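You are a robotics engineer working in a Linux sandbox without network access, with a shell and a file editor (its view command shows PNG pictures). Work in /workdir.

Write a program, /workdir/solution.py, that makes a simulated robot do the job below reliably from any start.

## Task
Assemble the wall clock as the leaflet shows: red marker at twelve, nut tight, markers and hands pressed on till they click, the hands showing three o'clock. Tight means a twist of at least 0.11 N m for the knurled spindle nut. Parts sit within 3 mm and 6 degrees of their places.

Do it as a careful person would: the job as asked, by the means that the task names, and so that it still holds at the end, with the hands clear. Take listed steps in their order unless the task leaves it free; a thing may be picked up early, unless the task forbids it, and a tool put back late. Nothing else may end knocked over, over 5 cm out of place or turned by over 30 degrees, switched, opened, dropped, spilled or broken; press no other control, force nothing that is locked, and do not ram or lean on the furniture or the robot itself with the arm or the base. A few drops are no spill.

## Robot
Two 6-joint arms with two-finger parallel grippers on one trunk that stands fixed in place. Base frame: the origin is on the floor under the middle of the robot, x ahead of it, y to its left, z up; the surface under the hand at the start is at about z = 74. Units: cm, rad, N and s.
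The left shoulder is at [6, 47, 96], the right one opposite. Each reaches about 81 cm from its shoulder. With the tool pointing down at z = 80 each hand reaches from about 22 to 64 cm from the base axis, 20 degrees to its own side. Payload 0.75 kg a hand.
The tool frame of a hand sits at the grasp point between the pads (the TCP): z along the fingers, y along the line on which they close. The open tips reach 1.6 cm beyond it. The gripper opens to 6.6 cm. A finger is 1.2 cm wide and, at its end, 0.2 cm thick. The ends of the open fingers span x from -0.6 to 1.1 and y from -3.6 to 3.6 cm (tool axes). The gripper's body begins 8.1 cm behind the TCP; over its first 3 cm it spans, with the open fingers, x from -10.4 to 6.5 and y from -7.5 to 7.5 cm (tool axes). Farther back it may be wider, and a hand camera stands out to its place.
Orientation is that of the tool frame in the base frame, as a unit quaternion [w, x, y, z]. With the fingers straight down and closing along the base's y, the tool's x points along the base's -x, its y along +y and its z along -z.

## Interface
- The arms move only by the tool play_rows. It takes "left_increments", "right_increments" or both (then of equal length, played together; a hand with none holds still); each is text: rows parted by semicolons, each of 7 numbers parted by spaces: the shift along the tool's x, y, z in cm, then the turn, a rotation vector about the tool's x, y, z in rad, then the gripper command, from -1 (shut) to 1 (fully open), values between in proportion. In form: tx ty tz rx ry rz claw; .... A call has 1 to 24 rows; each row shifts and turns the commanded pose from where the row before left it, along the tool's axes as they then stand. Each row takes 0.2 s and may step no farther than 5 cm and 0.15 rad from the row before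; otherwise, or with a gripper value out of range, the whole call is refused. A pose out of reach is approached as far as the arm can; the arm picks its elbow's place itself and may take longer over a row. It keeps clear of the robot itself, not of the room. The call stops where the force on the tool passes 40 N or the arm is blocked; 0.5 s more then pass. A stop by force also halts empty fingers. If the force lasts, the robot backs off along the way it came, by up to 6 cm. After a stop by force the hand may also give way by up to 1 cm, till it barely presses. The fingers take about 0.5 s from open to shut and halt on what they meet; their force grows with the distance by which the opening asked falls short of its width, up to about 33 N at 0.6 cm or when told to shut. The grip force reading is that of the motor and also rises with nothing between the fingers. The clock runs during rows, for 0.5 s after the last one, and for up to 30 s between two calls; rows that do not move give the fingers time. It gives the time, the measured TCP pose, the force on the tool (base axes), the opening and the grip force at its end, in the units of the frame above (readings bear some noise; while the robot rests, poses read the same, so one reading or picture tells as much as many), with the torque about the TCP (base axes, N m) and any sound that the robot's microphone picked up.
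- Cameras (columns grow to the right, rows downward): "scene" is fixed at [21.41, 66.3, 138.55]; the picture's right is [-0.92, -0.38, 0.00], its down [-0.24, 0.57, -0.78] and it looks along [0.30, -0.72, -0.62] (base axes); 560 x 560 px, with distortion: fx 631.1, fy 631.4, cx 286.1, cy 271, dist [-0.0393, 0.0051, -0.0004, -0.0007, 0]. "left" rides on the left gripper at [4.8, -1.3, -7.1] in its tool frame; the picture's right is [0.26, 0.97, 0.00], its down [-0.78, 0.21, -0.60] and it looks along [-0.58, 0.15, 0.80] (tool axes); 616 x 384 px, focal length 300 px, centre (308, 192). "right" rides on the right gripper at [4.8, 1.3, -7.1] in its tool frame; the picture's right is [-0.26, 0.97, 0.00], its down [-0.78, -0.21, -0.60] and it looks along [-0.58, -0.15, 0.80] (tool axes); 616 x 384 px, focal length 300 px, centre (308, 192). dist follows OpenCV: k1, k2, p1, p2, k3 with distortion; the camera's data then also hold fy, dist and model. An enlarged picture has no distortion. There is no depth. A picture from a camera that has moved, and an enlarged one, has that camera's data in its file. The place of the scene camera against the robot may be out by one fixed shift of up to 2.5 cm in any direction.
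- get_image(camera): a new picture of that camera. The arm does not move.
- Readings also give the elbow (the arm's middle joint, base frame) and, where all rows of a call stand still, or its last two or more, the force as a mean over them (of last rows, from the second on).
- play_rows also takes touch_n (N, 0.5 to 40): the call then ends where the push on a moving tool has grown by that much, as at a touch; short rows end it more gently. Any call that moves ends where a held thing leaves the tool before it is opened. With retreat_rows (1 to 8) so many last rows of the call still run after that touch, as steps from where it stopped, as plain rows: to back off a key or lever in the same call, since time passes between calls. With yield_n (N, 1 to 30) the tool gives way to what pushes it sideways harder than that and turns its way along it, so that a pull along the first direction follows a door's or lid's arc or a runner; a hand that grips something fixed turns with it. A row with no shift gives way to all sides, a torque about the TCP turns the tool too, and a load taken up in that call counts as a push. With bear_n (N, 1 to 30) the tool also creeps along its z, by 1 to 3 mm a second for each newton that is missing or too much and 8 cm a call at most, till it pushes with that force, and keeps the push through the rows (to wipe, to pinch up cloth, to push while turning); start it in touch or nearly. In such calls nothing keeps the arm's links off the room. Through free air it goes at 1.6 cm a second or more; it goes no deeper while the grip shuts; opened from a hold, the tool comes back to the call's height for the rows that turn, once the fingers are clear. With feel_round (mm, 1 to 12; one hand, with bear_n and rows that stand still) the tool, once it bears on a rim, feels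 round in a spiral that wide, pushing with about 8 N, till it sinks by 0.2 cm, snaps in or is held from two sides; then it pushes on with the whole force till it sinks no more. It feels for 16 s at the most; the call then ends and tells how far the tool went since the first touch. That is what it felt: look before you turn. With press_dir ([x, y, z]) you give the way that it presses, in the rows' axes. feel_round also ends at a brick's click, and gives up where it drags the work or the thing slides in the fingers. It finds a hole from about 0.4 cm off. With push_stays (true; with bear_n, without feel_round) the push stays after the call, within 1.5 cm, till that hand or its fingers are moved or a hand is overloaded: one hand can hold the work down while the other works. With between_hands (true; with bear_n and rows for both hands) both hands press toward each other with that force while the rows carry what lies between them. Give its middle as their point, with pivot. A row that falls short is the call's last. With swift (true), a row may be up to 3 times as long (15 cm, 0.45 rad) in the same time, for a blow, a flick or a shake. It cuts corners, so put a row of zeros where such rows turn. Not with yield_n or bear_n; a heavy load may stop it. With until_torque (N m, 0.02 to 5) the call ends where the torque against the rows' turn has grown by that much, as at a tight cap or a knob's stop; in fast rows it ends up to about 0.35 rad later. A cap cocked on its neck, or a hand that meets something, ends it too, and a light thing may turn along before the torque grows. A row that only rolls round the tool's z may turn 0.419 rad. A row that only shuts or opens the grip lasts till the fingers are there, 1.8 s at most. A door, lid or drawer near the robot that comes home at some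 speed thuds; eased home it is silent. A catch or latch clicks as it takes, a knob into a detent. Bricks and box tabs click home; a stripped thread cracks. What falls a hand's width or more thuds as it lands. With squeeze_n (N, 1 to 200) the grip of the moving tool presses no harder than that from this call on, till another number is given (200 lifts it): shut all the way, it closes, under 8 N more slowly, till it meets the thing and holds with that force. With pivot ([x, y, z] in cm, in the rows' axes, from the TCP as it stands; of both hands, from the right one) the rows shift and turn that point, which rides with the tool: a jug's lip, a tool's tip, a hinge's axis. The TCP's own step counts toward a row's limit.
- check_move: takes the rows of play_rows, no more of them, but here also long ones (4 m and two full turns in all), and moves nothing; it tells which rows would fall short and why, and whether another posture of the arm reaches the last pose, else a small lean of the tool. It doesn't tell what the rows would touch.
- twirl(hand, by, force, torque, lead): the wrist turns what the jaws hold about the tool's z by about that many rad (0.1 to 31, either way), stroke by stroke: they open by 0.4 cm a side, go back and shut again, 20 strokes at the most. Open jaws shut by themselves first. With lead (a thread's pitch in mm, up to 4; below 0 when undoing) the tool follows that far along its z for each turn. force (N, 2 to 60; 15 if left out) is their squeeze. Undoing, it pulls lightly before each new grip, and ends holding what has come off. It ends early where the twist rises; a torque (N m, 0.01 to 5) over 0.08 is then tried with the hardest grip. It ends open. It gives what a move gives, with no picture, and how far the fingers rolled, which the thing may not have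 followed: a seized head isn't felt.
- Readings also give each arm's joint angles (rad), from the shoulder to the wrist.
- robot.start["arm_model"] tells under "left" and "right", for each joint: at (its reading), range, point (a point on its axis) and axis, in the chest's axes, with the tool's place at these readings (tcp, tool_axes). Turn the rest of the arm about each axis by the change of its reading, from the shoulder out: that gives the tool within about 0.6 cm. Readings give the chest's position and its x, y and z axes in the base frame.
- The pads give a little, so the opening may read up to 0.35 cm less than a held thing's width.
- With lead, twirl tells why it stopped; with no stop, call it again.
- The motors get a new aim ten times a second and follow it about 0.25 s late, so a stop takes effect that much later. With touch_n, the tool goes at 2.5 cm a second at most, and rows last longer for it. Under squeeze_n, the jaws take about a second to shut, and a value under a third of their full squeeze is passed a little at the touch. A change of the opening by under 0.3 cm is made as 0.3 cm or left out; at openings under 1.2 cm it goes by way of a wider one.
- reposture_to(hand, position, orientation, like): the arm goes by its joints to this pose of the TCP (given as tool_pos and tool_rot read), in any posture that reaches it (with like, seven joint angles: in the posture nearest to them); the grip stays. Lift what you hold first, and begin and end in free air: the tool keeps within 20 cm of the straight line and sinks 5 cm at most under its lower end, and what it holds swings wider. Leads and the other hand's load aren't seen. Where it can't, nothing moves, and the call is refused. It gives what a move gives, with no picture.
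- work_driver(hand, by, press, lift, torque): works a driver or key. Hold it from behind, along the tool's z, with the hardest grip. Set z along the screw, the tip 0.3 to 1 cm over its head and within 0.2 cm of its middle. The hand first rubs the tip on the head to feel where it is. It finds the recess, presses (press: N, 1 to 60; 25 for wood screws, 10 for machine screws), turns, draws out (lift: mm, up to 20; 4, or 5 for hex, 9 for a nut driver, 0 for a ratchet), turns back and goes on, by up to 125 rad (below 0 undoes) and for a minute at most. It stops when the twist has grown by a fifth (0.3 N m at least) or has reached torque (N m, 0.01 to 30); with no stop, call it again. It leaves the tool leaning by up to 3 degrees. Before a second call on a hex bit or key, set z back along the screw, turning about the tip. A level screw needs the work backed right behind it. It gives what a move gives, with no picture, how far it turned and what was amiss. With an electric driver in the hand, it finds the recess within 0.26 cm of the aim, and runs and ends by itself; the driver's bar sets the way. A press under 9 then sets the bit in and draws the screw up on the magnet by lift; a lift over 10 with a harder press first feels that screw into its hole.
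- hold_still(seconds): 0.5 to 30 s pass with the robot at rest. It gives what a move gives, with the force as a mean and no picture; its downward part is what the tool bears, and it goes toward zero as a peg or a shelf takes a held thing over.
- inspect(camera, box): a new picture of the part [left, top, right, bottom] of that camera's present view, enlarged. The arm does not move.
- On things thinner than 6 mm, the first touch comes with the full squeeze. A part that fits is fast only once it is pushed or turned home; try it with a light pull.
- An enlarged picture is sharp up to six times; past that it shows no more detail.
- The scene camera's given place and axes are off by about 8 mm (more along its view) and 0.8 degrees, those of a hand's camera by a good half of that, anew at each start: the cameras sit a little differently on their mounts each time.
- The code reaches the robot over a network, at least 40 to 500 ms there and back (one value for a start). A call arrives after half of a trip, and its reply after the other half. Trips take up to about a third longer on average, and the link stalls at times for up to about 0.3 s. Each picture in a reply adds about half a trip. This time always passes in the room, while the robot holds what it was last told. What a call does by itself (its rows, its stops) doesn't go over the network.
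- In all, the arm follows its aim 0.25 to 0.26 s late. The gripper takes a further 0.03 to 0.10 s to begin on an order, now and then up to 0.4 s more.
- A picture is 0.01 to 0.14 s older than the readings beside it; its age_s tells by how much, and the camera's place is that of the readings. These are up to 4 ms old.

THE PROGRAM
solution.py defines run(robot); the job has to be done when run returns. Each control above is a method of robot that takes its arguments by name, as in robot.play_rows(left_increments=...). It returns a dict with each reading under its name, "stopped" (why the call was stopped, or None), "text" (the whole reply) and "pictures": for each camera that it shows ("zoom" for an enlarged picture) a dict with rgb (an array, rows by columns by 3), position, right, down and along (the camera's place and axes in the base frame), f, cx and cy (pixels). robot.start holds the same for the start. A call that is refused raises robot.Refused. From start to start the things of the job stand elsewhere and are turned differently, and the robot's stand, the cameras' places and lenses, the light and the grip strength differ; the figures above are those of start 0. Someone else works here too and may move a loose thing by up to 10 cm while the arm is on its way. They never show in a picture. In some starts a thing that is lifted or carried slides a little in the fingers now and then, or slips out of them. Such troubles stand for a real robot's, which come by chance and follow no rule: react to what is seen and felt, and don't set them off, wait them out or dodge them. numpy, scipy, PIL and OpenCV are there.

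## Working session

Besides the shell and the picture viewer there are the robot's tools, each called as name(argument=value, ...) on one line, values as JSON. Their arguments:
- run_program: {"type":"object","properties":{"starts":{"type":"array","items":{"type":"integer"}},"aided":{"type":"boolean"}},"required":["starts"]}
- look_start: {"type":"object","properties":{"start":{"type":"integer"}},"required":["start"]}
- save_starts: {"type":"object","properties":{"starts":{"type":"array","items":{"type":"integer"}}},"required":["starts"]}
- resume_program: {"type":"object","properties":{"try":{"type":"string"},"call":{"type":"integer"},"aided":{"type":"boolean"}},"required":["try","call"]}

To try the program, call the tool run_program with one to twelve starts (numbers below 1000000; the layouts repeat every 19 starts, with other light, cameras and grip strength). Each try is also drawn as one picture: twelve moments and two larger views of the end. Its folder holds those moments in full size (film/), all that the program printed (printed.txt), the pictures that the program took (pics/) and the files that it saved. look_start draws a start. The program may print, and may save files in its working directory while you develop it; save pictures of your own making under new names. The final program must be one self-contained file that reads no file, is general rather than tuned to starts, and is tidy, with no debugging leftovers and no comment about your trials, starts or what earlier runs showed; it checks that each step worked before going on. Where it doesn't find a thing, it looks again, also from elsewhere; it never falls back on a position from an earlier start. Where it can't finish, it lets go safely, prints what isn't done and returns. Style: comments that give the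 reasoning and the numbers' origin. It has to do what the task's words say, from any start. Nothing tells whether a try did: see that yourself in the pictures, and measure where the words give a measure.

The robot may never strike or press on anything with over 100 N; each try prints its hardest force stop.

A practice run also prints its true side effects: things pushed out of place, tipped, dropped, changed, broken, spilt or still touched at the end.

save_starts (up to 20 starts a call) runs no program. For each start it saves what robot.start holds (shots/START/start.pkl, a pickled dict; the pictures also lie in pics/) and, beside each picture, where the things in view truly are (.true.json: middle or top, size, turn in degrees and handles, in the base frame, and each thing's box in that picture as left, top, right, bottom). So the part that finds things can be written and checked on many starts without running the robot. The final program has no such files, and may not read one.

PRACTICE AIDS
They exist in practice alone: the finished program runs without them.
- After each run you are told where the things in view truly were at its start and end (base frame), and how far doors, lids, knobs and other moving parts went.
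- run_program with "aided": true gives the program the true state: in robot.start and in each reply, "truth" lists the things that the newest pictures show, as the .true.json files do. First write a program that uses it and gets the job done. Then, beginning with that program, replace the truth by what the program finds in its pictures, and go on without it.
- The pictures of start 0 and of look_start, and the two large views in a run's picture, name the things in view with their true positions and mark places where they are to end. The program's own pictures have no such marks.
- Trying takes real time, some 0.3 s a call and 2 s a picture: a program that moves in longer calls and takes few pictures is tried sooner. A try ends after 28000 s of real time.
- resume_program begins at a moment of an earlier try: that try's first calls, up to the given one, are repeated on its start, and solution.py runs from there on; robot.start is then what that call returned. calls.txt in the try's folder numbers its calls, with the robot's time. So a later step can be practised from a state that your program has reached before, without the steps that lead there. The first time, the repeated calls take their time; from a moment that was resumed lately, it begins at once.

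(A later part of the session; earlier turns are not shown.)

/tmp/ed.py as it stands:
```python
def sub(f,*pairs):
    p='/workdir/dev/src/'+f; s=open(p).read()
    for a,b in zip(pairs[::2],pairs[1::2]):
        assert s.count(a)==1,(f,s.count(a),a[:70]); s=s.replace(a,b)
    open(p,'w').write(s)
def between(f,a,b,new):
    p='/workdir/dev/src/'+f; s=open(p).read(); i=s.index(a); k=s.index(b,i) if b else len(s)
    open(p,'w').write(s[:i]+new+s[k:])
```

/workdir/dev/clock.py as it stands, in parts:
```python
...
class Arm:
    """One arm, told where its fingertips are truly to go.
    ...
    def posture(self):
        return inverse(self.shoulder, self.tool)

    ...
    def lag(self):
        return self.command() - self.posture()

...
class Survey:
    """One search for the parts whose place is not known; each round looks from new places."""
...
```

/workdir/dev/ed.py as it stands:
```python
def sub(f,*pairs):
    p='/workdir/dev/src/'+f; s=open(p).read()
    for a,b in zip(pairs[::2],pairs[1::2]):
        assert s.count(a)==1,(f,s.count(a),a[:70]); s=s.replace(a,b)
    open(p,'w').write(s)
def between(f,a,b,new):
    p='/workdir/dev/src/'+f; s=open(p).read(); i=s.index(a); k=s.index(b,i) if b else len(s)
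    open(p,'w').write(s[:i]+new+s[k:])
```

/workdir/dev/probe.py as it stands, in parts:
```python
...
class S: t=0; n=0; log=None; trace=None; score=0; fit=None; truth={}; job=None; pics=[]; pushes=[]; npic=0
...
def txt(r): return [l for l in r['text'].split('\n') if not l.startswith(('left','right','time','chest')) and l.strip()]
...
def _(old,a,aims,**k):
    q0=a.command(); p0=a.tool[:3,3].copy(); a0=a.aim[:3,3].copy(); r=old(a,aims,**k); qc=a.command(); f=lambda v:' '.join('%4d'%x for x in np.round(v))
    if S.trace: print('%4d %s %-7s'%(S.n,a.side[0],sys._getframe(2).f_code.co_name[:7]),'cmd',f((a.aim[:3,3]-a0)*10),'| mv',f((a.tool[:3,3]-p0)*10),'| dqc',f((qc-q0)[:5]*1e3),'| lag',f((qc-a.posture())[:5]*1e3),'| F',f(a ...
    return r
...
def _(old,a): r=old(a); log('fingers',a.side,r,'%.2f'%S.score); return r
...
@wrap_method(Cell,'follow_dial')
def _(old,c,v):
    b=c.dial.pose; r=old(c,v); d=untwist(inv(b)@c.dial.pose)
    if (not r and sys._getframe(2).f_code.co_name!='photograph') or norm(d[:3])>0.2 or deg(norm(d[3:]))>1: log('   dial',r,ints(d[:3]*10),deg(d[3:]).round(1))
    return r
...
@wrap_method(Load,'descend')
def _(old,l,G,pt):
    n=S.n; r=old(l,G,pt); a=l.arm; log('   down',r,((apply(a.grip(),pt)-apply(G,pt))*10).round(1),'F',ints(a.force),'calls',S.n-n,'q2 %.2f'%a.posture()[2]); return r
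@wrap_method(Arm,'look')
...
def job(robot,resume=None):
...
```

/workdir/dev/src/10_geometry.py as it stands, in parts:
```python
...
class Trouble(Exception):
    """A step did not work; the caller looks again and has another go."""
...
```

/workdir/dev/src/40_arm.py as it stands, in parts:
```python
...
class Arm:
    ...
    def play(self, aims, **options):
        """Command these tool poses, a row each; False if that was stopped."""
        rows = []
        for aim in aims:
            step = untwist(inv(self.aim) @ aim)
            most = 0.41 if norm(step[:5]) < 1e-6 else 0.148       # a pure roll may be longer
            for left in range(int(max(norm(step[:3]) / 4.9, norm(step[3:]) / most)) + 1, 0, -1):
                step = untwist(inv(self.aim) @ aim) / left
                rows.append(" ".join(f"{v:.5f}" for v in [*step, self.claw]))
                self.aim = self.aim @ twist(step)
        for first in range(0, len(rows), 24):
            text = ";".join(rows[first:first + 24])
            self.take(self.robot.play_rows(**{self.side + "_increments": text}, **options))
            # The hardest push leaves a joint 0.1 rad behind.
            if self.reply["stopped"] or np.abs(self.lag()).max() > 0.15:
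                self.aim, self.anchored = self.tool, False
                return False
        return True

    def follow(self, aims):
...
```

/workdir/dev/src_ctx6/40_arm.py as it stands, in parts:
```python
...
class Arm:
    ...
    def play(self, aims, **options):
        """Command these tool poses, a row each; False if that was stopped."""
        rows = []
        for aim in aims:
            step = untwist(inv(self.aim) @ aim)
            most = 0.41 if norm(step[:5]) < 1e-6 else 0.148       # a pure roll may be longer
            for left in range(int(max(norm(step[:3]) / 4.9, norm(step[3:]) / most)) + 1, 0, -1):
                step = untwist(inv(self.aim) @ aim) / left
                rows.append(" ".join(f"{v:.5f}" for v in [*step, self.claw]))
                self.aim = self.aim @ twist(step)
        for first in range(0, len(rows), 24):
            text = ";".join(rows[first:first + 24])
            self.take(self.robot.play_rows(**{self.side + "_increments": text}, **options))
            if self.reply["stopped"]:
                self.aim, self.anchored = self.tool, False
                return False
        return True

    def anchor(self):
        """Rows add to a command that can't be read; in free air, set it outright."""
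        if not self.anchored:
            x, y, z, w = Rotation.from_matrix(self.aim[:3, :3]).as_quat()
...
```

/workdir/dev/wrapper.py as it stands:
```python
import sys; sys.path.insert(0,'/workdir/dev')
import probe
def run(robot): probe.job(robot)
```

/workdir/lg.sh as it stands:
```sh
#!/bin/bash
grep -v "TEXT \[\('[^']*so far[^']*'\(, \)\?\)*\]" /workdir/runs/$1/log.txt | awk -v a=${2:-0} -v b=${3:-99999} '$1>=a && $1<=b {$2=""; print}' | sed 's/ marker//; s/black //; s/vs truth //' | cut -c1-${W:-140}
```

```bash
cd /workdir; for s in 1 3 6; do echo == $s; tail -n 7 runs/038_start$s/trace.txt | cut -c1-170; done; tail -n 5 runs/038_start6/calls.txt | cut -c1-300
```

```text
== 1
  61 r follow  cmd  111  -79   -8 | mv  111  -77   -4 | dqc -437 -256  417  486 -453 | lag   -3   -8   -2    3    0 | F   -4   -3    1 q2 1.28 z 87.12 w 6.59 tq 0.02 
  63 r follow  cmd -212    0   48 | mv -211   -1   52 | dqc  645 -343  468 -580  -18 | lag    1    3   -4   -6   -2 | F    0    2    4 q2 1.75 z 92.07 w 6.59 tq -0.08 
  65 r follow  cmd  199  -78  -56 | mv  199  -75  -57 | dqc -942    8  366 1840 -606 | lag   -1   -3   -1   -4   -3 | F    1    1    3 q2 2.11 z 87.49 w 6.59 tq 0.06 
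  67 r follow  cmd -105   67   48 | mv -103   68   50 | dqc  456  135 -636 -1189  763 | lag    0    0    0    0    0 | F   -5   -9   -3 q2 1.48 z 91.42 w 6.59 tq -0.01 
# !! Giving up: the right arm was held back (by its own limits)
  69 r follow  cmd   99 -357   77 | mv  100 -357   80 | dqc -912 -540  446 -117   33 | lag    2   -2    5   -3    0 | F    1    1    3 q2 1.92 z 99.23 w 6.59 tq -0.02 
# !! Not done: blue square marker, green square marker, yellow square marker, red square marker, black round marker, black round marker, black round marker, black round m
== 3
  40 l follow  cmd  203   59   74 | mv  203   55   74 | dqc  585   78 -265 -978 -105 | lag    2   -1  -19   -1    6 | F    3   -2    4 q2 0.72 z 100.78 w 6.59 tq -0.02 
  42 l follow  cmd  -35   -2    0 | mv  -31   -1   -5 | dqc -130 -232  412  296 -365 | lag   -4  -16   -7    2   -3 | F    2   -1    1 q2 1.13 z 100.19 w 6.59 tq 0.01 
  44 l follow  cmd    9  -49 -131 | mv    7  -46 -131 | dqc  -51  287  -71  -32 -221 | lag   -3   -8  -20    0    0 | F   -9   10    2 q2 1.06 z 87.07 w 6.59 tq 0.10 
  46 l follow  cmd  -24  -14   19 | mv  -21  -19   34 | dqc -124    6 -116  544  193 | lag    0    0    0    0    0 | F   -6    9   -1 q2 0.95 z 89.82 w 6.59 tq -0.06 
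# !! Giving up: the left arm was held back (by its own limits)
  48 l follow  cmd -104  520   92 | mv -103  520   96 | dqc  879 -987 1008 -237  666 | lag    0   -1   -4    0    8 | F   -1    0    3 q2 1.96 z 98.98 w 6.59 tq -0.01 
# !! Not done: blue square marker, green square marker, yellow square marker, red square marker, black round marker, black round marker, black round marker, black round m
== 6
  23 r find_fi cmd    0    0    0 | mv    0    0    0 | dqc    0    0    0    0    0 | lag   -3    0   -7    3    3 | F   -2   -2    1 q2 2.33 z 87.30 w 6.58 tq -0.01 
# fingers right True 0.82
  25 r follow  cmd  223  330  166 | mv  225  331  156 | dqc  316  771 -1720  109  269 | lag    0  -12  -12    0    2 | F  -11  -11   -6 q2 0.61 z 102.76 w 6.58 tq 0.03 
  27 r follow  cmd  -12    6  -18 | mv  -12    6   -6 | dqc  124  -25   82 -311  -48 | lag    0    0    0    0    0 | F   12   13    4 q2 0.69 z 102.08 w 6.58 tq -0.03 
# !! Giving up: the right arm was held back (by its own limits)
  29 r follow  cmd  -87 -413  -27 | mv  -88 -411  -19 | dqc -751 -831 1238   46  -55 | lag   -4    4   -3    1   -3 | F    1    0    3 q2 1.93 z 99.16 w 6.58 tq 0.04 
# !! Not done: blue square marker, green square marker, yellow square marker, red square marker, black round marker, black round marker, black round marker, black round m
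25 33.8 s play_rows
26 34.0 s get_image
27 39.9 s play_rows
28 40.9 s reposture_to
29 44.7 s play_rows
```

```bash
cd /workdir; python3 - <<'P'
s=open('dev/probe.py').read()
s=s.replace("def _(old,c,v):\n    b=c.dial.pose; r=old(c,v);","def _(old,c,v,*k):\n    b=c.dial.pose; r=old(c,v,*k);")
s=s.replace("f((qc-a.posture())[:5]*1e3)","f((qc-a.posture())*1e3)")
open('dev/probe.py','w').write(s)
P
cat > solution.py <<'E'
import sys; sys.path.insert(0,'/workdir/dev')
import probe, clock, numpy as np
def run(robot):
    old=clock.Arm.take
    def take(a,r):
        old(a,r)
        if hasattr(a,'aim') and abs(a.lag()).max()>0.04: print(probe.S.n,a.side,np.round(a.lag(),3),np.round(a.posture(),2),r.get(a.side+'_joint angles'),probe.txt(r))
    clock.Arm.take=take
    def stop(*a): raise clock.Trouble('stop')
    clock.Survey.search=stop
    probe.job(robot)
E
```

```text
(no output)
```

run_program(starts=[6])

```text
start 6: the program ran to its end; ended at 45 s after 29 calls; force stops 0; side effects: none; picture: runs/039_start6/film.png
truly, at the start (base frame, cm): terrazzo clock dial middle [44.9, 1.4, 78.0], turned 2.0 degrees; centre rosette middle [61.6, 13.9, 76.3], turned -90.0 degrees; round hour marker middle [45.6, 16.3, 76.6], turned -90.0 degrees; round hour marker middle [47.6, 31.3, 75.7], turned -98.0 degrees; yellow square hour marker middle [53.1, 30.2, 75.8], turned 153.0 degrees; round hour marker middle [51.1, 16.4, 76.6], turned -90.0 degrees; round hour marker middle [55.4, 24.5, 75.7], turned -34.0 degrees; green square hour marker middle [51.2, -17.2, 75.8], turned 176.0 degrees; round hour marker middle [38.6, -17.7, 75.7], turned 143.0 degrees; round hour marker middle [41.9, -21.2, 75.7], turned 143.0 degrees; blue square hour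 marker middle [38.6, 20.6, 75.8], turned 150.0 degrees; round hour marker middle [51.2, -25.8, 76.6], turned -90.0 degrees; round hour marker middle [54.6, -30.5, 75.7], turned -15.0 degrees; red square hour marker middle [45.7, -31.1, 76.6], turned -90.0 degrees; knurled spindle nut middle [61.6, 22.4, 76.4], turned -90.0 degrees; short hour hand middle [62.6, -16.4, 76.3], turned -55.0 degrees
truly, at the end (base frame, cm): terrazzo clock dial middle [44.9, 1.4, 78.0], turned 2.0 degrees; centre rosette middle [61.6, 13.9, 76.3], turned -90.0 degrees; round hour marker middle [45.6, 16.3, 76.6], turned -90.0 degrees; round hour marker middle [47.6, 31.3, 75.7], turned -98.0 degrees; yellow square hour marker middle [53.1, 30.2, 75.8], turned 153.0 degrees; round hour marker middle [51.1, 16.4, 76.6], turned -90.0 degrees; round hour marker middle [55.4, 24.5, 75.7], turned -34.0 degrees; green square hour marker middle [51.2, -17.2, 75.8], turned 176.0 degrees; round hour marker middle [38.6, -17.7, 75.7], turned 143.0 degrees; round hour marker middle [41.9, -21.2, 75.7], turned 143.0 degrees; blue square hour marker middle [38.6, 20.6, 75.8], turned 150.0 degrees; red square hour marker middle [45.7, -31.1, 76.6], turned -90.0 degrees; knurled spindle nut middle [61.6, 22.4, 76.4], turned -90.0 degrees; long minute hand middle [62.9, -29.2, 76.5], turned -155.0 degrees
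27 right [ 0.09 -0.04  0.04 -0.2  -0.03 -1.95] [ 0.87  0.67  0.68 -0.05  1.44 -0.6 ] [0.876, 0.67, 0.0, 0.682, -0.049, 1.438, -0.597] []
27 Giving up: the right arm was held back (by its own limits)
29 Not done: blue square marker, green square marker, yellow square marker, red square marker, black round marker, black round marker, black round marker, black round marker, black round marker, black round marker, black round marker, black round marker, orange rosette, brass nut, black hour hand, teal minute hand
calls 29 robot s 44.6 real 33 cpu 1
```

```bash
cd /workdir/dev; python3 - <<'P'
from ed import *
sub('40_arm.py','''            # The hardest push leaves a joint 0.1 rad behind.
            if self.reply["stopped"] or np.abs(self.lag()).max() > 0.15:
                self.aim, self.anchored = self.tool, False
                return False
        return True
''','''            if self.reply["stopped"]:
                break
        # The hardest push leaves a joint 0.1 rad behind.
        if self.reply["stopped"] or np.abs(self.lag()).max() > 0.15:
            self.aim, self.anchored = self.tool, False
            return False
        return True
''')
P
./build.sh; cp wrapper.py ../solution.py
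```

```text
(no output)
```

run_program(starts=[1,3,7], aided=true)

```text
start 1: the program ran to its end; ended at 1150 s after 757 calls; force stops 0; side effects: none; picture: runs/040_start1/film.png
truly, at the start (base frame, cm): terrazzo clock dial middle [37.9, -7.9, 77.9], turned 67.0 degrees; centre rosette middle [62.3, 7.8, 76.3], turned -91.0 degrees; round hour marker middle [46.3, 10.5, 76.6], turned -91.0 degrees; round hour marker middle [40.9, 23.3, 75.7], turned 53.0 degrees; yellow square hour marker middle [50.3, 25.6, 75.8], turned -42.0 degrees; round hour marker middle [51.8, 10.4, 76.6], turned -91.0 degrees; round hour marker middle [51.9, 15.6, 76.6], turned -91.0 degrees; green square hour marker middle [51.3, -26.6, 76.6], turned -91.0 degrees; round hour marker middle [41.6, -25.2, 75.7], turned -55.0 degrees; round hour marker middle [45.8, -31.7, 76.6], turned -91.0 degrees; blue square hour marker middle [39.3, 12.0, 75.8], turned -57.0 degrees; round hour marker middle [56.9, -32.7, 75.7], turned 80.0 degrees; round hour marker middle [51.2, -37.0, 76.6], turned -91.0 degrees; red square hour marker middle [40.0, -35.7, 75.8], turned -51.0 degrees; knurled spindle nut middle [62.4, 16.3, 76.4], turned -91.0 degrees; short hour hand middle [62.8, -22.5, 76.3], turned -56.0 degrees
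truly, at the end (base frame, cm): terrazzo clock dial middle [37.8, -7.9, 77.9], turned 67.0 degrees; centre rosette middle [37.9, -8.0, 77.8], turned -36.0 degrees; round hour marker middle [45.0, -2.5, 77.9], turned -128.0 degrees; round hour marker middle [43.3, -15.1, 77.9], turned -40.0 degrees; yellow square hour marker middle [41.3, 0.4, 77.7], turned 68.0 degrees; round hour marker middle [36.7, 1.0, 77.5], turned -49.0 degrees; round hour marker middle [32.4, -0.7, 77.3], turned -62.0 degrees; green square hour marker middle [46.1, -11.4, 78.0], turned 158.0 degrees; round hour marker middle [30.7, -13.4, 77.2], turned -57.0 degrees; round hour marker middle [28.9, -9.0, 77.1], turned -8.0 degrees; blue square hour marker middle [34.4, -16.2, 77.4], turned -24.0 degrees; round hour marker middle [46.8, -6.8, 78.0], turned -150.0 degrees; red square hour marker middle [29.6, -4.4, 77.2], turned 68.0 degrees; knurled spindle nut middle [37.8, -7.9, 79.4], turned -69.0 degrees; short hour hand middle [62.8, -22.5, 76.3], turned -56.0 degrees; long minute hand middle [62.9, -35.3, 76.5], turned -156.0 degrees
Traceback (most recent call last):
  File "/workdir/dev/probe.py", line 142, in job
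    else: clock.run(robot)
          ~~~~~~~~~^^^^^^^
  File "/workdir/dev/clock.py", line 2015, in run
    job.assemble()
    ~~~~~~~~~~~~^^
  File "/workdir/dev/clock.py", line 1775, in assemble
    self.work()
    ~~~~~~~~~^^
  File "/workdir/dev/clock.py", line 1788, in work
    self.fit(self.choose([part for part in parts if not part.done]))
    ~~~~~~~~^^^^^^^^^^^^^^^^^^^^^^^^^^^^^^^^^^^^^^^^^^^^^^^^^^^^^^^^
  File "/workdir/dev/probe.py", line 36, in <lambda>
    old=getattr(cls,name); setattr(cls,name,lambda self,*a,**k:f(old,self,*a,**k))
                                                               ~^^^^^^^^^^^^^^^^^
  File "/workdir/dev/probe.py", line 120, in _
    save(j,'job_%d.pkl'%S.n); log('FIT',p.name,'try',p.tries+1); return old(j,p)
                                                                        ~~~^^^^^
  File "/workdir/dev/clock.py", line 1846, in fit
    self.finish(part)
    ~~~~~~~~~~~^^^^^^
  File "/workdir/dev/clock.py", line 1960, in finish
    tight = self.load.screw_down(height)
  File "/workdir/dev/probe.py", line 36, in <lambda>
    old=getattr(cls,name); setattr(cls,name,lambda self,*a,**k:f(old,self,*a,**k))
                                                               ~^^^^^^^^^^^^^^^^^
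  File "/workdir/dev/probe.py", line 111, in _
    n=S.n; r=old(l,h); log('   screw',r,'calls',S.n-n); return r
             ~~~^^^^^
  File "/workdir/dev/clock.py", line 1723, in screw_down
    if not self.descend(grip, axis, 0.08):
           ~~~~~~~~~~~~^^^^^^^^^^^^^^^^^^
  File "/workdir/dev/probe.py", line 36, in <lambda>
    old=getattr(cls,name); setattr(cls,name,lambda self,*a,**k:f(old,self,*a,**k))
                                                               ~^^^^^^^^^^^^^^^^^
TypeError: _() takes 4 positional arguments but 5 were given
calls 757 robot s 1150.0 real 1169 cpu 105

start 3: the program ran to its end; ended at 1116 s after 715 calls; force stops 0; side effects: none; picture: runs/040_start3/film.png
truly, at the start (base frame, cm): terrazzo clock dial middle [50.5, -12.4, 78.0], turned -90.0 degrees; centre rosette middle [66.5, 8.6, 76.3], turned -90.0 degrees; round hour marker middle [44.7, 9.1, 75.7], turned 24.0 degrees; round hour marker middle [43.7, 23.9, 75.7], turned 71.0 degrees; yellow square hour marker middle [55.1, 25.2, 75.8], turned -115.0 degrees; round hour marker middle [56.0, 11.1, 76.6], turned -90.0 degrees; round hour marker middle [56.0, 16.3, 76.6], turned -90.0 degrees; green square hour marker middle [56.0, -25.9, 76.6], turned -90.0 degrees; round hour marker middle [42.8, -28.6, 75.7], turned 104.0 degrees; round hour marker middle [37.4, -34.7, 74.8], turned 28.0 degrees; blue square hour marker middle [41.6, 17.4, 75.8], turned 86.0 degrees; round hour marker middle [56.0, -31.1, 76.6], turned -90.0 degrees; round hour marker middle [56.0, -36.3, 76.6], turned -90.0 degrees; red square hour marker middle [50.5, -36.3, 76.6], turned -90.0 degrees; knurled spindle nut middle [66.5, 17.1, 76.4], turned -90.0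 degrees; short hour hand middle [67.4, -21.6, 76.3], turned -55.0 degrees
truly, at the end (base frame, cm): terrazzo clock dial middle [50.5, -12.4, 78.0], turned -90.0 degrees; centre rosette middle [50.5, -12.4, 77.9], turned 154.0 degrees; round hour marker middle [58.3, -7.9, 77.7], turned -95.0 degrees; round hour marker middle [46.0, -20.2, 77.7], turned -103.0 degrees; yellow square hour marker middle [50.5, -21.4, 77.7], turned -90.0 degrees; round hour marker middle [55.0, -4.6, 77.7], turned 178.0 degrees; round hour marker middle [42.7, -16.9, 77.7], turned -83.0 degrees; green square hour marker middle [41.5, -12.4, 77.7], turned 180.0 degrees; round hour marker middle [58.3, -16.9, 77.7], turned -126.0 degrees; round hour marker middle [55.0, -20.2, 77.7], turned 156.0 degrees; blue square hour marker middle [50.5, -3.4, 77.7], turned 90.0 degrees; round hour marker middle [46.0, -4.6, 77.7], turned -102.0 degrees; round hour marker middle [42.7, -7.9, 77.7], turned -58.0 degrees; red square hour marker middle [59.5, -12.4, 77.7], turned -179.0 degrees; knurled spindle nut middle [50.5, -12.4, 79.5], turned -132.0 degrees; short hour hand middle [67.4, -21.6, 76.3], turned -55.0 degrees
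516 Trying again (round): it is not seen to sit still in the fingers
Traceback (most recent call last):
  File "/workdir/dev/probe.py", line 142, in job
    else: clock.run(robot)
          ~~~~~~~~~^^^^^^^
  File "/workdir/dev/clock.py", line 2015, in run
    job.assemble()
    ~~~~~~~~~~~~^^
  File "/workdir/dev/clock.py", line 1775, in assemble
    self.work()
    ~~~~~~~~~^^
  File "/workdir/dev/clock.py", line 1788, in work
    self.fit(self.choose([part for part in parts if not part.done]))
    ~~~~~~~~^^^^^^^^^^^^^^^^^^^^^^^^^^^^^^^^^^^^^^^^^^^^^^^^^^^^^^^^
  File "/workdir/dev/probe.py", line 36, in <lambda>
    old=getattr(cls,name); setattr(cls,name,lambda self,*a,**k:f(old,self,*a,**k))
                                                               ~^^^^^^^^^^^^^^^^^
  File "/workdir/dev/probe.py", line 120, in _
    save(j,'job_%d.pkl'%S.n); log('FIT',p.name,'try',p.tries+1); return old(j,p)
                                                                        ~~~^^^^^
  File "/workdir/dev/clock.py", line 1846, in fit
    self.finish(part)
    ~~~~~~~~~~~^^^^^^
  File "/workdir/dev/clock.py", line 1960, in finish
    tight = self.load.screw_down(height)
  File "/workdir/dev/probe.py", line 36, in <lambda>
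    old=getattr(cls,name); setattr(cls,name,lambda self,*a,**k:f(old,self,*a,**k))
                                                               ~^^^^^^^^^^^^^^^^^
  File "/workdir/dev/probe.py", line 111, in _
    n=S.n; r=old(l,h); log('   screw',r,'calls',S.n-n); return r
             ~~~^^^^^
  File "/workdir/dev/clock.py", line 1723, in screw_down
    if not self.descend(grip, axis, 0.08):
           ~~~~~~~~~~~~^^^^^^^^^^^^^^^^^^
  File "/workdir/dev/probe.py", line 36, in <lambda>
    old=getattr(cls,name); setattr(cls,name,lambda self,*a,**k:f(old,self,*a,**k))
                                                               ~^^^^^^^^^^^^^^^^^
TypeError: _() takes 4 positional arguments but 5 were given
calls 715 robot s 1116.0 real 1126 cpu 81

start 7: the program ran to its end; ended at 1433 s after 916 calls; force stops 0; side effects: none; picture: runs/040_start7/film.png
truly, at the start (base frame, cm): terrazzo clock dial middle [48.1, -11.5, 78.0], turned 83.0 degrees; centre rosette middle [66.8, 8.6, 76.3], turned -89.0 degrees; round hour marker middle [49.7, 6.2, 75.7], turned 41.0 degrees; round hour marker middle [44.0, 23.0, 75.7], turned -141.0 degrees; yellow square hour marker middle [56.4, 28.0, 75.8], turned 8.0 degrees; round hour marker middle [56.2, 6.4, 75.7], turned 28.0 degrees; round hour marker middle [59.9, 15.5, 75.7], turned -19.0 degrees; green square hour marker middle [56.8, -26.0, 76.6], turned -89.0 degrees; round hour marker middle [44.1, -26.4, 75.7], turned -47.0 degrees; round hour marker middle [47.9, -31.5, 75.7], turned -90.0 degrees; blue square hour marker middle [43.7, 18.1, 75.8], turned 86.0 degrees; round hour marker middle [56.8, -31.2, 76.6], turned -89.0 degrees; round hour marker middle [61.1, -36.4, 75.7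], turned -17.0 degrees; red square hour marker middle [51.4, -36.5, 76.6], turned -89.0 degrees; knurled spindle nut middle [66.7, 17.1, 76.4], turned -89.0 degrees; short hour hand middle [68.1, -21.7, 76.3], turned -54.0 degrees
truly, at the end (base frame, cm): terrazzo clock dial middle [48.1, -11.5, 78.0], turned 83.0 degrees; centre rosette middle [48.1, -11.4, 77.9], turned -115.0 degrees; round hour marker middle [44.6, -3.2, 77.7], turned 72.0 degrees; round hour marker middle [41.0, -6.0, 77.7], turned -140.0 degrees; yellow square hour marker middle [49.3, -2.6, 77.7], turned 172.0 degrees; round hour marker middle [51.6, -19.8, 77.7], turned -57.0 degrees; round hour marker middle [39.8, -15.0, 77.7], turned 110.0 degrees; green square hour marker middle [57.1, -12.6, 77.7], turned 173.0 degrees; round hour marker middle [53.6, -4.3, 77.7], turned 139.0 degrees; round hour marker middle [56.4, -8.0, 77.7], turned -85.0 degrees; blue square hour marker middle [47.0, -20.4, 77.7], turned 174.0 degrees; round hour marker middle [55.3, -16.9, 77.7], turned -109.0 degrees; round hour marker middle [42.7, -18.7, 77.7], turned -169.0 degrees; red square hour marker middle [39.2, -10.4, 77.7], turned -97.0 degrees; knurled spindle nut middle [48.1, -11.5, 79.5], turned -54.0 degrees; clock work board middle [58.6, -7.5, 75.2], turned -89.0 degrees
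605 Trying again (round): it is not seen to sit still in the fingers
643 Trying again (round): it is not seen to sit still in the fingers
Traceback (most recent call last):
  File "/workdir/dev/probe.py", line 142, in job
    else: clock.run(robot)
          ~~~~~~~~~^^^^^^^
  File "/workdir/dev/clock.py", line 2015, in run
    job.assemble()
    ~~~~~~~~~~~~^^
  File "/workdir/dev/clock.py", line 1775, in assemble
    self.work()
    ~~~~~~~~~^^
  File "/workdir/dev/clock.py", line 1788, in work
    self.fit(self.choose([part for part in parts if not part.done]))
    ~~~~~~~~^^^^^^^^^^^^^^^^^^^^^^^^^^^^^^^^^^^^^^^^^^^^^^^^^^^^^^^^
  File "/workdir/dev/probe.py", line 36, in <lambda>
    old=getattr(cls,name); setattr(cls,name,lambda self,*a,**k:f(old,self,*a,**k))
                                                               ~^^^^^^^^^^^^^^^^^
  File "/workdir/dev/probe.py", line 120, in _
    save(j,'job_%d.pkl'%S.n); log('FIT',p.name,'try',p.tries+1); return old(j,p)
                                                                        ~~~^^^^^
  File "/workdir/dev/clock.py", line 1846, in fit
    self.finish(part)
    ~~~~~~~~~~~^^^^^^
  File "/workdir/dev/clock.py", line 1960, in finish
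    tight = self.load.screw_down(height)
  File "/workdir/dev/probe.py", line 36, in <lambda>
    old=getattr(cls,name); setattr(cls,name,lambda self,*a,**k:f(old,self,*a,**k))
                                                               ~^^^^^^^^^^^^^^^^^
  File "/workdir/dev/probe.py", line 111, in _
    n=S.n; r=old(l,h); log('   screw',r,'calls',S.n-n); return r
             ~~~^^^^^
  File "/workdir/dev/clock.py", line 1723, in screw_down
    if not self.descend(grip, axis, 0.08):
           ~~~~~~~~~~~~^^^^^^^^^^^^^^^^^^
  File "/workdir/dev/probe.py", line 36, in <lambda>
    old=getattr(cls,name); setattr(cls,name,lambda self,*a,**k:f(old,self,*a,**k))
                                                               ~^^^^^^^^^^^^^^^^^
TypeError: _() takes 4 positional arguments but 5 were given
calls 916 robot s 1433.0 real 1416 cpu 124
```

```bash
cd /workdir; python3 - <<'P'
s=open('dev/probe.py').read()
s=s.replace("def _(old,l,G,pt):\n    n=S.n; r=old(l,G,pt);","def _(old,l,G,pt,*k):\n    n=S.n; r=old(l,G,pt,*k);")
open('dev/probe.py','w').write(s)
P
grep -n "^def _(old" dev/probe.py; ./lg.sh 040_start3 470 560 ; echo; ./lg.sh 040_start7 570 680
```

```text
55:def _(old,a,aims,**k):
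60:def _(old,a): r=old(a); log('fingers',a.side,r,'%.2f'%S.score); return r
62:def _(old,c):
66:def _(old,c,v,*k):
71:def _(old,s,near=None):
80:def _(old,c,p,v):
86:def _(old,j,p,a,hold,stop=None):
90:def _(old,l,G,pt,*k):
93:def _(old,a,*k): S.view=old(a,*k); return S.view
95:def _(old,l):
99:def _(old,a,f): r=old(a,f); S.pushes.append(f); return r
101:def _(old,l,T,mouth):
105:def _(old,l,forces):
110:def _(old,l,h):
113:def _(old,j,p):
119:def _(old,j,p):
471  see True moved 0 0 0 0.98 [-5 -2 -1] tilt 89/90
477  down True [-0.3 0.6 -0.8] F 2 -2 3 calls 6 q2 1.22
482  inhand True [ 1.1 0.1 -1.3] [-0. -0.3 -0.3] 1.00 w 1.44
489  move round right from [31.8 1.7 74.7] tilt 90 hold 45
493  see True moved -2 0 0 0.93 [-7 -1 -1] tilt 90/90
497  down True [-0.1 0.2 0. ] F -3 -4 3 calls 4 q2 1.68
502  dial False 0 0 0 [0. 0. 0.]
506  dial False 0 0 0 [0. 0. 0.]
510  dial False 0 0 0 [0. 0. 0.]
514  dial False 0 0 0 [0. 0. 0.]
516  !! Trying again (round): it is not seen to sit still in the fingers
518  inhand True [ 1.7 -0.1 -1. ] [-0.1 0.1 0.2] 0.97 w 1.44
525  FIT round try 1
525  move round left from [55.6 16.1 77. ] tilt 0 hold 20 stopover [43.5 2.2 75.8] tilt 0
529  see True moved 0 0 0 0.96 [-4 -2 -1] tilt 0/0
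533  down True [-0.2 -0.4 -0.3] F 1 0 3 calls 4 q2 1.28
537  inhand True [ 0.1 0.3 -2.1] [ 0.4 -1. -0.1] 1.00 w 1.44
544  move round right from [43.6 2.4 76.5] tilt 0 hold 20
548  see True moved -1 0 0 1.00 [-6 -1 -1] tilt 0/0
552  down True [-0. 0.3 0.1] F 0 1 2 calls 4 q2 1.04
557  inhand True [-0.1 -0.2 -1. ] [-0.3 -0.4 0.1] 0.87 w 1.44

570  down True [-0.5 -0.1 0.9] F 3 1 2 calls 4 q2 1.04
574  inhand True [ 0.4 -0. -0.7] [-0.2 0.2 -0.1] 1.00 w 2.27
580  move round right from [ 36.7 -33.5 74.7] tilt 90 hold 45
583  see True moved 0 0 0 0.99 [2 5 -1] tilt 89/90
587  down True [ 0.2 -0.1 -0.6] F -6 -6 6 calls 4 q2 1.95
591  dial False 0 0 0 [0. 0. 0.]
595  dial False 0 0 0 [0. 0. 0.]
599  dial False 0 0 0 [0. 0. 0.]
603  dial False 0 0 0 [0. 0. 0.]
605  !! Trying again (round): it is not seen to sit still in the fingers
607  inhand True [ 3.1 -0. 0.9] [ 0.3 -0.2 -0.3] 1.00 w 1.44
615  FIT round try 2
615  move round right from [ 34.5 -22.2 74.7] tilt 90 hold 45
618  see True moved 0 0 0 0.97 [1 5 -1] tilt 89/90
622  down True [ 1.2 -0.6 0.4] F -5 -3 4 calls 4 q2 2.23
627  dial False 0 0 0 [0. 0. 0.]
631  dial False 0 0 0 [0. 0. 0.]
636  dial False 0 0 0 [0. 0. 0.]
641  dial False 0 0 0 [0. 0. 0.]
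643  !! Trying again (round): it is not seen to sit still in the fingers
645  inhand True [ 2.4 -0. 0.5] [-1. -1.1 1. ] 1.00 w 1.44
653  FIT round try 1
653  move round right from [ 48.8 -30.8 75.6] tilt 90 hold -99 stopover [ 37. -34.5 74.7] tilt 90
657  see True moved -1 -1 0 0.90 [2 6 -1] tilt 90/90
661  down True [ 1. -0.2 1. ] F 1 0 3 calls 4 q2 1.83
665  inhand True [ 0.6 -0.1 -0.8] [ 0.1 -0.2 -0.5] 1.00 w 1.44
671  move round right from [ 36.7 -35.2 74.7] tilt 90 hold 45
675  see True moved -2 1 0 0.90 [2 5 -1] tilt 90/90
680  down True [0.2 0. 0.5] F -3 0 3 calls 5 q2 2.49
```

```bash
cd /workdir; grep -h "HEARD" runs/040_*/log.txt | sed 's/.*HEARD//' | sort | uniq -c; grep -h "enter\|press" runs/040_*/log.txt | awk '{$2=""; print}' | cut -c1-110 | paste - - | sed 's/  */ /g' | cut -c1-150
```

```text
     36  ['heard: snap']
267 enter [0. 0. 2.] F 1 2 4 pushes 0 calls 9 q2 1.33 q4 0.98 tilt 22 hour 6	270 press True [18] sank 3.6
313 enter [ 0.5 -0.4 1.8] F -3 3 3 pushes 0 calls 9 q2 1.28 q4 0.94 tilt 44 hour 3	316 press True [18] sank 3.2
360 enter [ 0.4 -0.3 2.1] F -1 4 2 pushes 0 calls 10 q2 1.58 q4 0.72 tilt 49 hour 0	364 press True [22] sank 5.1
407 enter [-0.6 -0.4 2. ] F 5 3 3 pushes 3 calls 11 q2 1.43 q4 1.51 tilt 50 hour 9	410 press True [18] sank 2.1
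434 enter [-1.2 0.2 1.6] F 2 -4 8 pushes 2 calls 9 q2 1.23 q4 1.01 tilt 21 hour 2	438 press True [22] sank 1.2
462 enter [-1.1 0.5 1. ] F 1 -1 5 pushes 2 calls 10 q2 1.25 q4 1.03 tilt 22 hour 1	464 press True [14] sank 2.2
489 enter [0.3 0.1 1.1] F -1 -2 2 pushes 0 calls 10 q2 1.26 q4 0.86 tilt 23 hour 5	492 press True [18] sank 3.8
520 enter [-0. -0.6 1.7] F 0 1 4 pushes 0 calls 13 q2 1.00 q4 0.85 tilt 21 hour 4	523 press True [18] sank 4.0
546 enter [-0.1 0.4 2.2] F 0 0 3 pushes 0 calls 8 q2 1.63 q4 1.02 tilt 18 hour 11	549 press True [18] sank 6.3
588 enter [-1.1 0. 2.2] F -2 -4 4 pushes 0 calls 6 q2 1.55 q4 1.36 tilt 44 hour 10	591 press True [18] sank 5.1
632 enter [-0.4 0.5 3.5] F -3 -1 3 pushes 0 calls 9 q2 1.17 q4 1.66 tilt 50 hour 8	636 press True [22] sank 3.7
681 enter [-0.2 0.1 2.1] F 0 0 4 pushes 0 calls 8 q2 1.66 q4 0.76 tilt 22 hour 7	684 press True [18] sank 2.6
715 enter [ 0.3 -0.4 1.1] F -3 6 3 pushes 0 calls 13 q2 1.05 q4 0.93 tilt 50 hour 0	747 enter [0.6 0.2 1.1] F -3 4 3 pushes 0 calls 13 q2 1.10 q4 0.79
174 enter [0.7 0.2 0.5] F 7 -5 6 pushes 2 calls 8 q2 1.00 q4 0.76 tilt 54 hour 9	178 press True [22] sank 1.0
200 enter [-0.1 -0.3 2.3] F -1 -2 2 pushes 0 calls 6 q2 1.68 q4 0.67 tilt 18 hour 6	203 press True [18] sank 2.1
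224 enter [0.5 0. 2.3] F 0 1 2 pushes 0 calls 7 q2 1.07 q4 0.77 tilt 29 hour 12	227 press True [18] sank 1.9
268 enter [0.6 0.8 3.3] F -5 -3 4 pushes 0 calls 6 q2 1.64 q4 0.90 tilt 46 hour 3	271 press True [18] sank 2.8
293 enter [0.8 0.8 4. ] F -7 -2 3 pushes 0 calls 8 q2 1.43 q4 0.78 tilt 54 hour 1	296 press True [18] sank 3.3
322 enter [-0.5 -0.1 2.5] F -9 -2 4 pushes 0 calls 11 q2 1.13 q4 1.27 tilt 52 hour 2	325 press True [18] sank 1.9
353 enter [-0.2 0.5 2.7] F -1 -1 2 pushes 0 calls 14 q2 1.29 q4 0.74 tilt 18 hour 8	356 press True [18] sank 2.5
389 enter [-0.1 0.9 1.3] F 1 0 7 pushes 2 calls 18 q2 1.47 q4 0.78 tilt 19 hour 7	392 press True [18] sank 1.2
434 enter [0.5 2. 1.4] F 3 3 5 pushes 1 calls 7 q2 1.87 q4 0.93 tilt 56 hour 4	437 press True [18] sank 1.4
462 enter [0.3 0.6 1.9] F -4 5 2 pushes 0 calls 10 q2 0.80 q4 0.62 tilt 49 hour 10	465 press True [18] sank 2.3
570 enter [0.4 0.3 3.2] F 2 0 2 pushes 0 calls 13 q2 1.75 q4 0.69 tilt 20 hour 5	573 press True [18] sank 2.9
599 enter [0.4 0.5 3.3] F -4 -1 3 pushes 0 calls 10 q2 1.12 q4 0.71 tilt 44 hour 11	602 press True [18] sank 3.5
658 enter [-0.2 -0.4 0.6] F -2 -2 5 pushes 0 calls 14 q2 1.25 q4 0.89 tilt 10 hour 0	706 enter [-0.2 0. 1. ] F 1 2 4 pushes 0 calls 11 q2 1.31 q4 0.84
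207 enter [-0. -0.3 2.1] F -1 -1 6 pushes 0 calls 7 q2 1.67 q4 0.68 tilt 18 hour 12	211 press True [22] sank 1.4
236 enter [0.2 0. 1.2] F 3 2 8 pushes 3 calls 10 q2 1.11 q4 0.84 tilt 30 hour 6	240 press True [22] sank 0.9
272 enter [ 0.9 -1.4 8.3] F -4 7 12 pushes 4 calls 16 q2 1.06 q4 0.77 tilt 46 hour 3	291 enter [ 1.8 -0.9 9.1] F 1 -1 12 pushes 4 calls 15 q2 1.05 q4 
304 enter [1. 0.5 1.1] F -4 8 6 pushes 0 calls 9 q2 1.08 q4 0.75 tilt 46 hour 3	308 press True [22] sank 1.1
350 enter [0.3 0.9 8.1] F -2 -3 14 pushes 4 calls 9 q2 1.98 q4 0.73 tilt 52 hour 9	365 enter [ 2. 1.3 10.5] F 0 0 12 pushes 4 calls 11 q2 1.98 q4 0.73
384 enter [ 1.7 -0.4 2.2] F 4 0 8 pushes 1 calls 15 q2 1.99 q4 0.74 tilt 52 hour 9	387 press True [18] sank 1.7
408 enter [-0.3 -0.3 2.2] F -3 -1 2 pushes 0 calls 7 q2 1.26 q4 0.80 tilt 17 hour 7	410 press True [14] sank 1.5
444 enter [-0.8 0.6 0.8] F 1 0 7 pushes 2 calls 10 q2 1.15 q4 0.90 tilt 54 hour 1	447 press True [18] sank 1.7
501 enter [-0.4 -0.4 1.3] F 2 4 8 pushes 3 calls 20 q2 1.00 q4 0.93 tilt 45 hour 4	504 press True [18] sank 0.9
557 enter [0.8 0.1 0.6] F -2 0 8 pushes 2 calls 20 q2 1.20 q4 0.80 tilt 49 hour 2	560 press True [18] sank 1.1
695 enter [-0.4 -0.4 2.4] F -2 -2 8 pushes 2 calls 9 q2 1.08 q4 0.84 tilt 45 hour 5	698 press True [18] sank 1.2
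740 enter [0.6 0.7 0.5] F -4 5 7 pushes 0 calls 8 q2 0.94 q4 0.51 tilt 46 hour 11	743 press True [18] sank 1.1
792 enter [-0.2 -0.5 4. ] F -7 -1 3 pushes 0 calls 9 q2 1.16 q4 1.35 tilt 49 hour 8	795 press True [18] sank 3.1
822 enter [0.4 0.1 3. ] F -1 -2 3 pushes 0 calls 11 q2 1.83 q4 0.92 tilt 46 hour 10	826 press True [22] sank 2.5
861 enter [-1.3 1.6 -0.2] F 1 -2 7 pushes 3 calls 20 q2 0.93 q4 0.41 tilt 50 hour 0	906 enter [-0.6 0.8 1.2] F -10 16 8 pushes 0 calls 14 q2 0.85 q4 0
```

```bash
cd /workdir; ./lg.sh 040_start7 60 390 | grep -v "^[0-9]* *\(round\|square\|rosette\|brass\|orange\|hour\|teal\|[a-z]* square\) "; ls runs/040_start7/pics | grep "^59[0-9]\|^62[0-9]"
```

```text
80  calibrate True 24 median 0.9 [1.41 1.41 1.48] dial [ 48.13 -10.85 77.36] tilt 0.2
80  search None all
186  searched None 21 views
186  FIT red square try 1
186  move red square right from [ 51.7 -35.9 77. ] tilt 0 hold 20
191  see True moved 0 0 0 1.00 [2 6 -1] tilt 0/0
195  down True [ 0.2 0. -0.6] F 2 0 2 calls 4 q2 1.60
200  inhand True [-0.4 -0. -0.9] [-0.5 -0.8 -0.4] 0.97 w 1.68
207  enter [-0. -0.3 2.1] F -1 -1 6 pushes 0 calls 7 q2 1.67 q4 0.68 tilt 18 hour 12
210  HEARD ['heard: snap']
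211  press True [22] sank 1.4
213  FIT green square try 1
213  move green square right from [ 56.9 -25.4 77. ] tilt 0 hold 29
216  see True moved 0 0 0 0.99 [1 6 -1] tilt 0/0
221  down True [ 1.3 0. -1.6] F 1 -1 2 calls 5 q2 1.24
226  inhand True [-0.3 -0. -0.5] [ 0.2 -0.1 0.5] 1.00 w 1.68
236  enter [0.2 0. 1.2] F 3 2 8 pushes 3 calls 10 q2 1.11 q4 0.84 tilt 30 hour 6
239  HEARD ['heard: snap']
240  press True [22] sank 0.9
242  FIT yellow square try 1
242  move yellow square left from [55.7 28.5 75.7] tilt 89 hold 45
247  see True moved -1 1 0 1.00 [-3 7 -1] tilt 89/90
251  down True [0.4 0.5 0. ] F -5 3 4 calls 4 q2 1.88
256  inhand True [0.9 0. 0. ] [ 0.3 -0.7 -0.2] 1.00 w 1.68
272  enter [ 0.9 -1.4 8.3] F -4 7 12 pushes 4 calls 16 q2 1.06 q4 0.77 tilt 46 hour 3
276  inhand True [ 0. -0. -0.2] [-0.1 0. -0. ] 1.00 w 1.68
291  enter [ 1.8 -0.9 9.1] F 1 -1 12 pushes 4 calls 15 q2 1.05 q4 0.76 tilt 45 hour 3
295  inhand True [-0. 0. 0.1] [ 0. 0.1 -0.1] 1.00 w 1.68
304  enter [1. 0.5 1.1] F -4 8 6 pushes 0 calls 9 q2 1.08 q4 0.75 tilt 46 hour 3
307  HEARD ['heard: snap']
308  press True [22] sank 1.1
310  FIT blue square try 1
310  move blue square left from [43.4 18.1 75.7] tilt 89 hold 90 stopover [28.6 12.3 74.8] tilt 90
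313  see True moved 0 2 0 0.99 [-2 6 -1] tilt 89/90
317  down True [ 0.3 0.1 -0.1] F 0 0 3 calls 4 q2 1.53
321  inhand True [ 0.1 0. -0.5] [0. 0.3 0.2] 1.00 w 1.68
327  move blue square right from [29. 11.6 74.8] tilt 90 hold 54
331  see True moved -1 0 0 0.96 [-2 5 -1] tilt 89/90
336  down True [0.3 0.6 0.6] F -6 -11 4 calls 5 q2 1.10
341  inhand True [ 0.7 -0. 1.2] [-0.4 -2.3 -0.2] 0.99 w 1.68
350  enter [0.3 0.9 8.1] F -2 -3 14 pushes 4 calls 9 q2 1.98 q4 0.73 tilt 52 hour 9
354  inhand True [ 0. -0.1 -0.1] [0.7 0.5 0. ] 0.98 w 1.68
365  enter [ 2. 1.3 10.5] F 0 0 12 pushes 4 calls 11 q2 1.98 q4 0.73 tilt 52 hour 9
369  inhand True [-0. -0. -0.] [ 0.1 0. -0. ] 0.94 w 1.68
384  enter [ 1.7 -0.4 2.2] F 4 0 8 pushes 1 calls 15 q2 1.99 q4 0.74 tilt 52 hour 9
386  HEARD ['heard: snap']
387  press True [18] sank 1.7
389  FIT round try 1
389  move round right from [ 57.1 -30.6 77. ] tilt 0 hold 20
626_zoom.json
626_zoom.png
```

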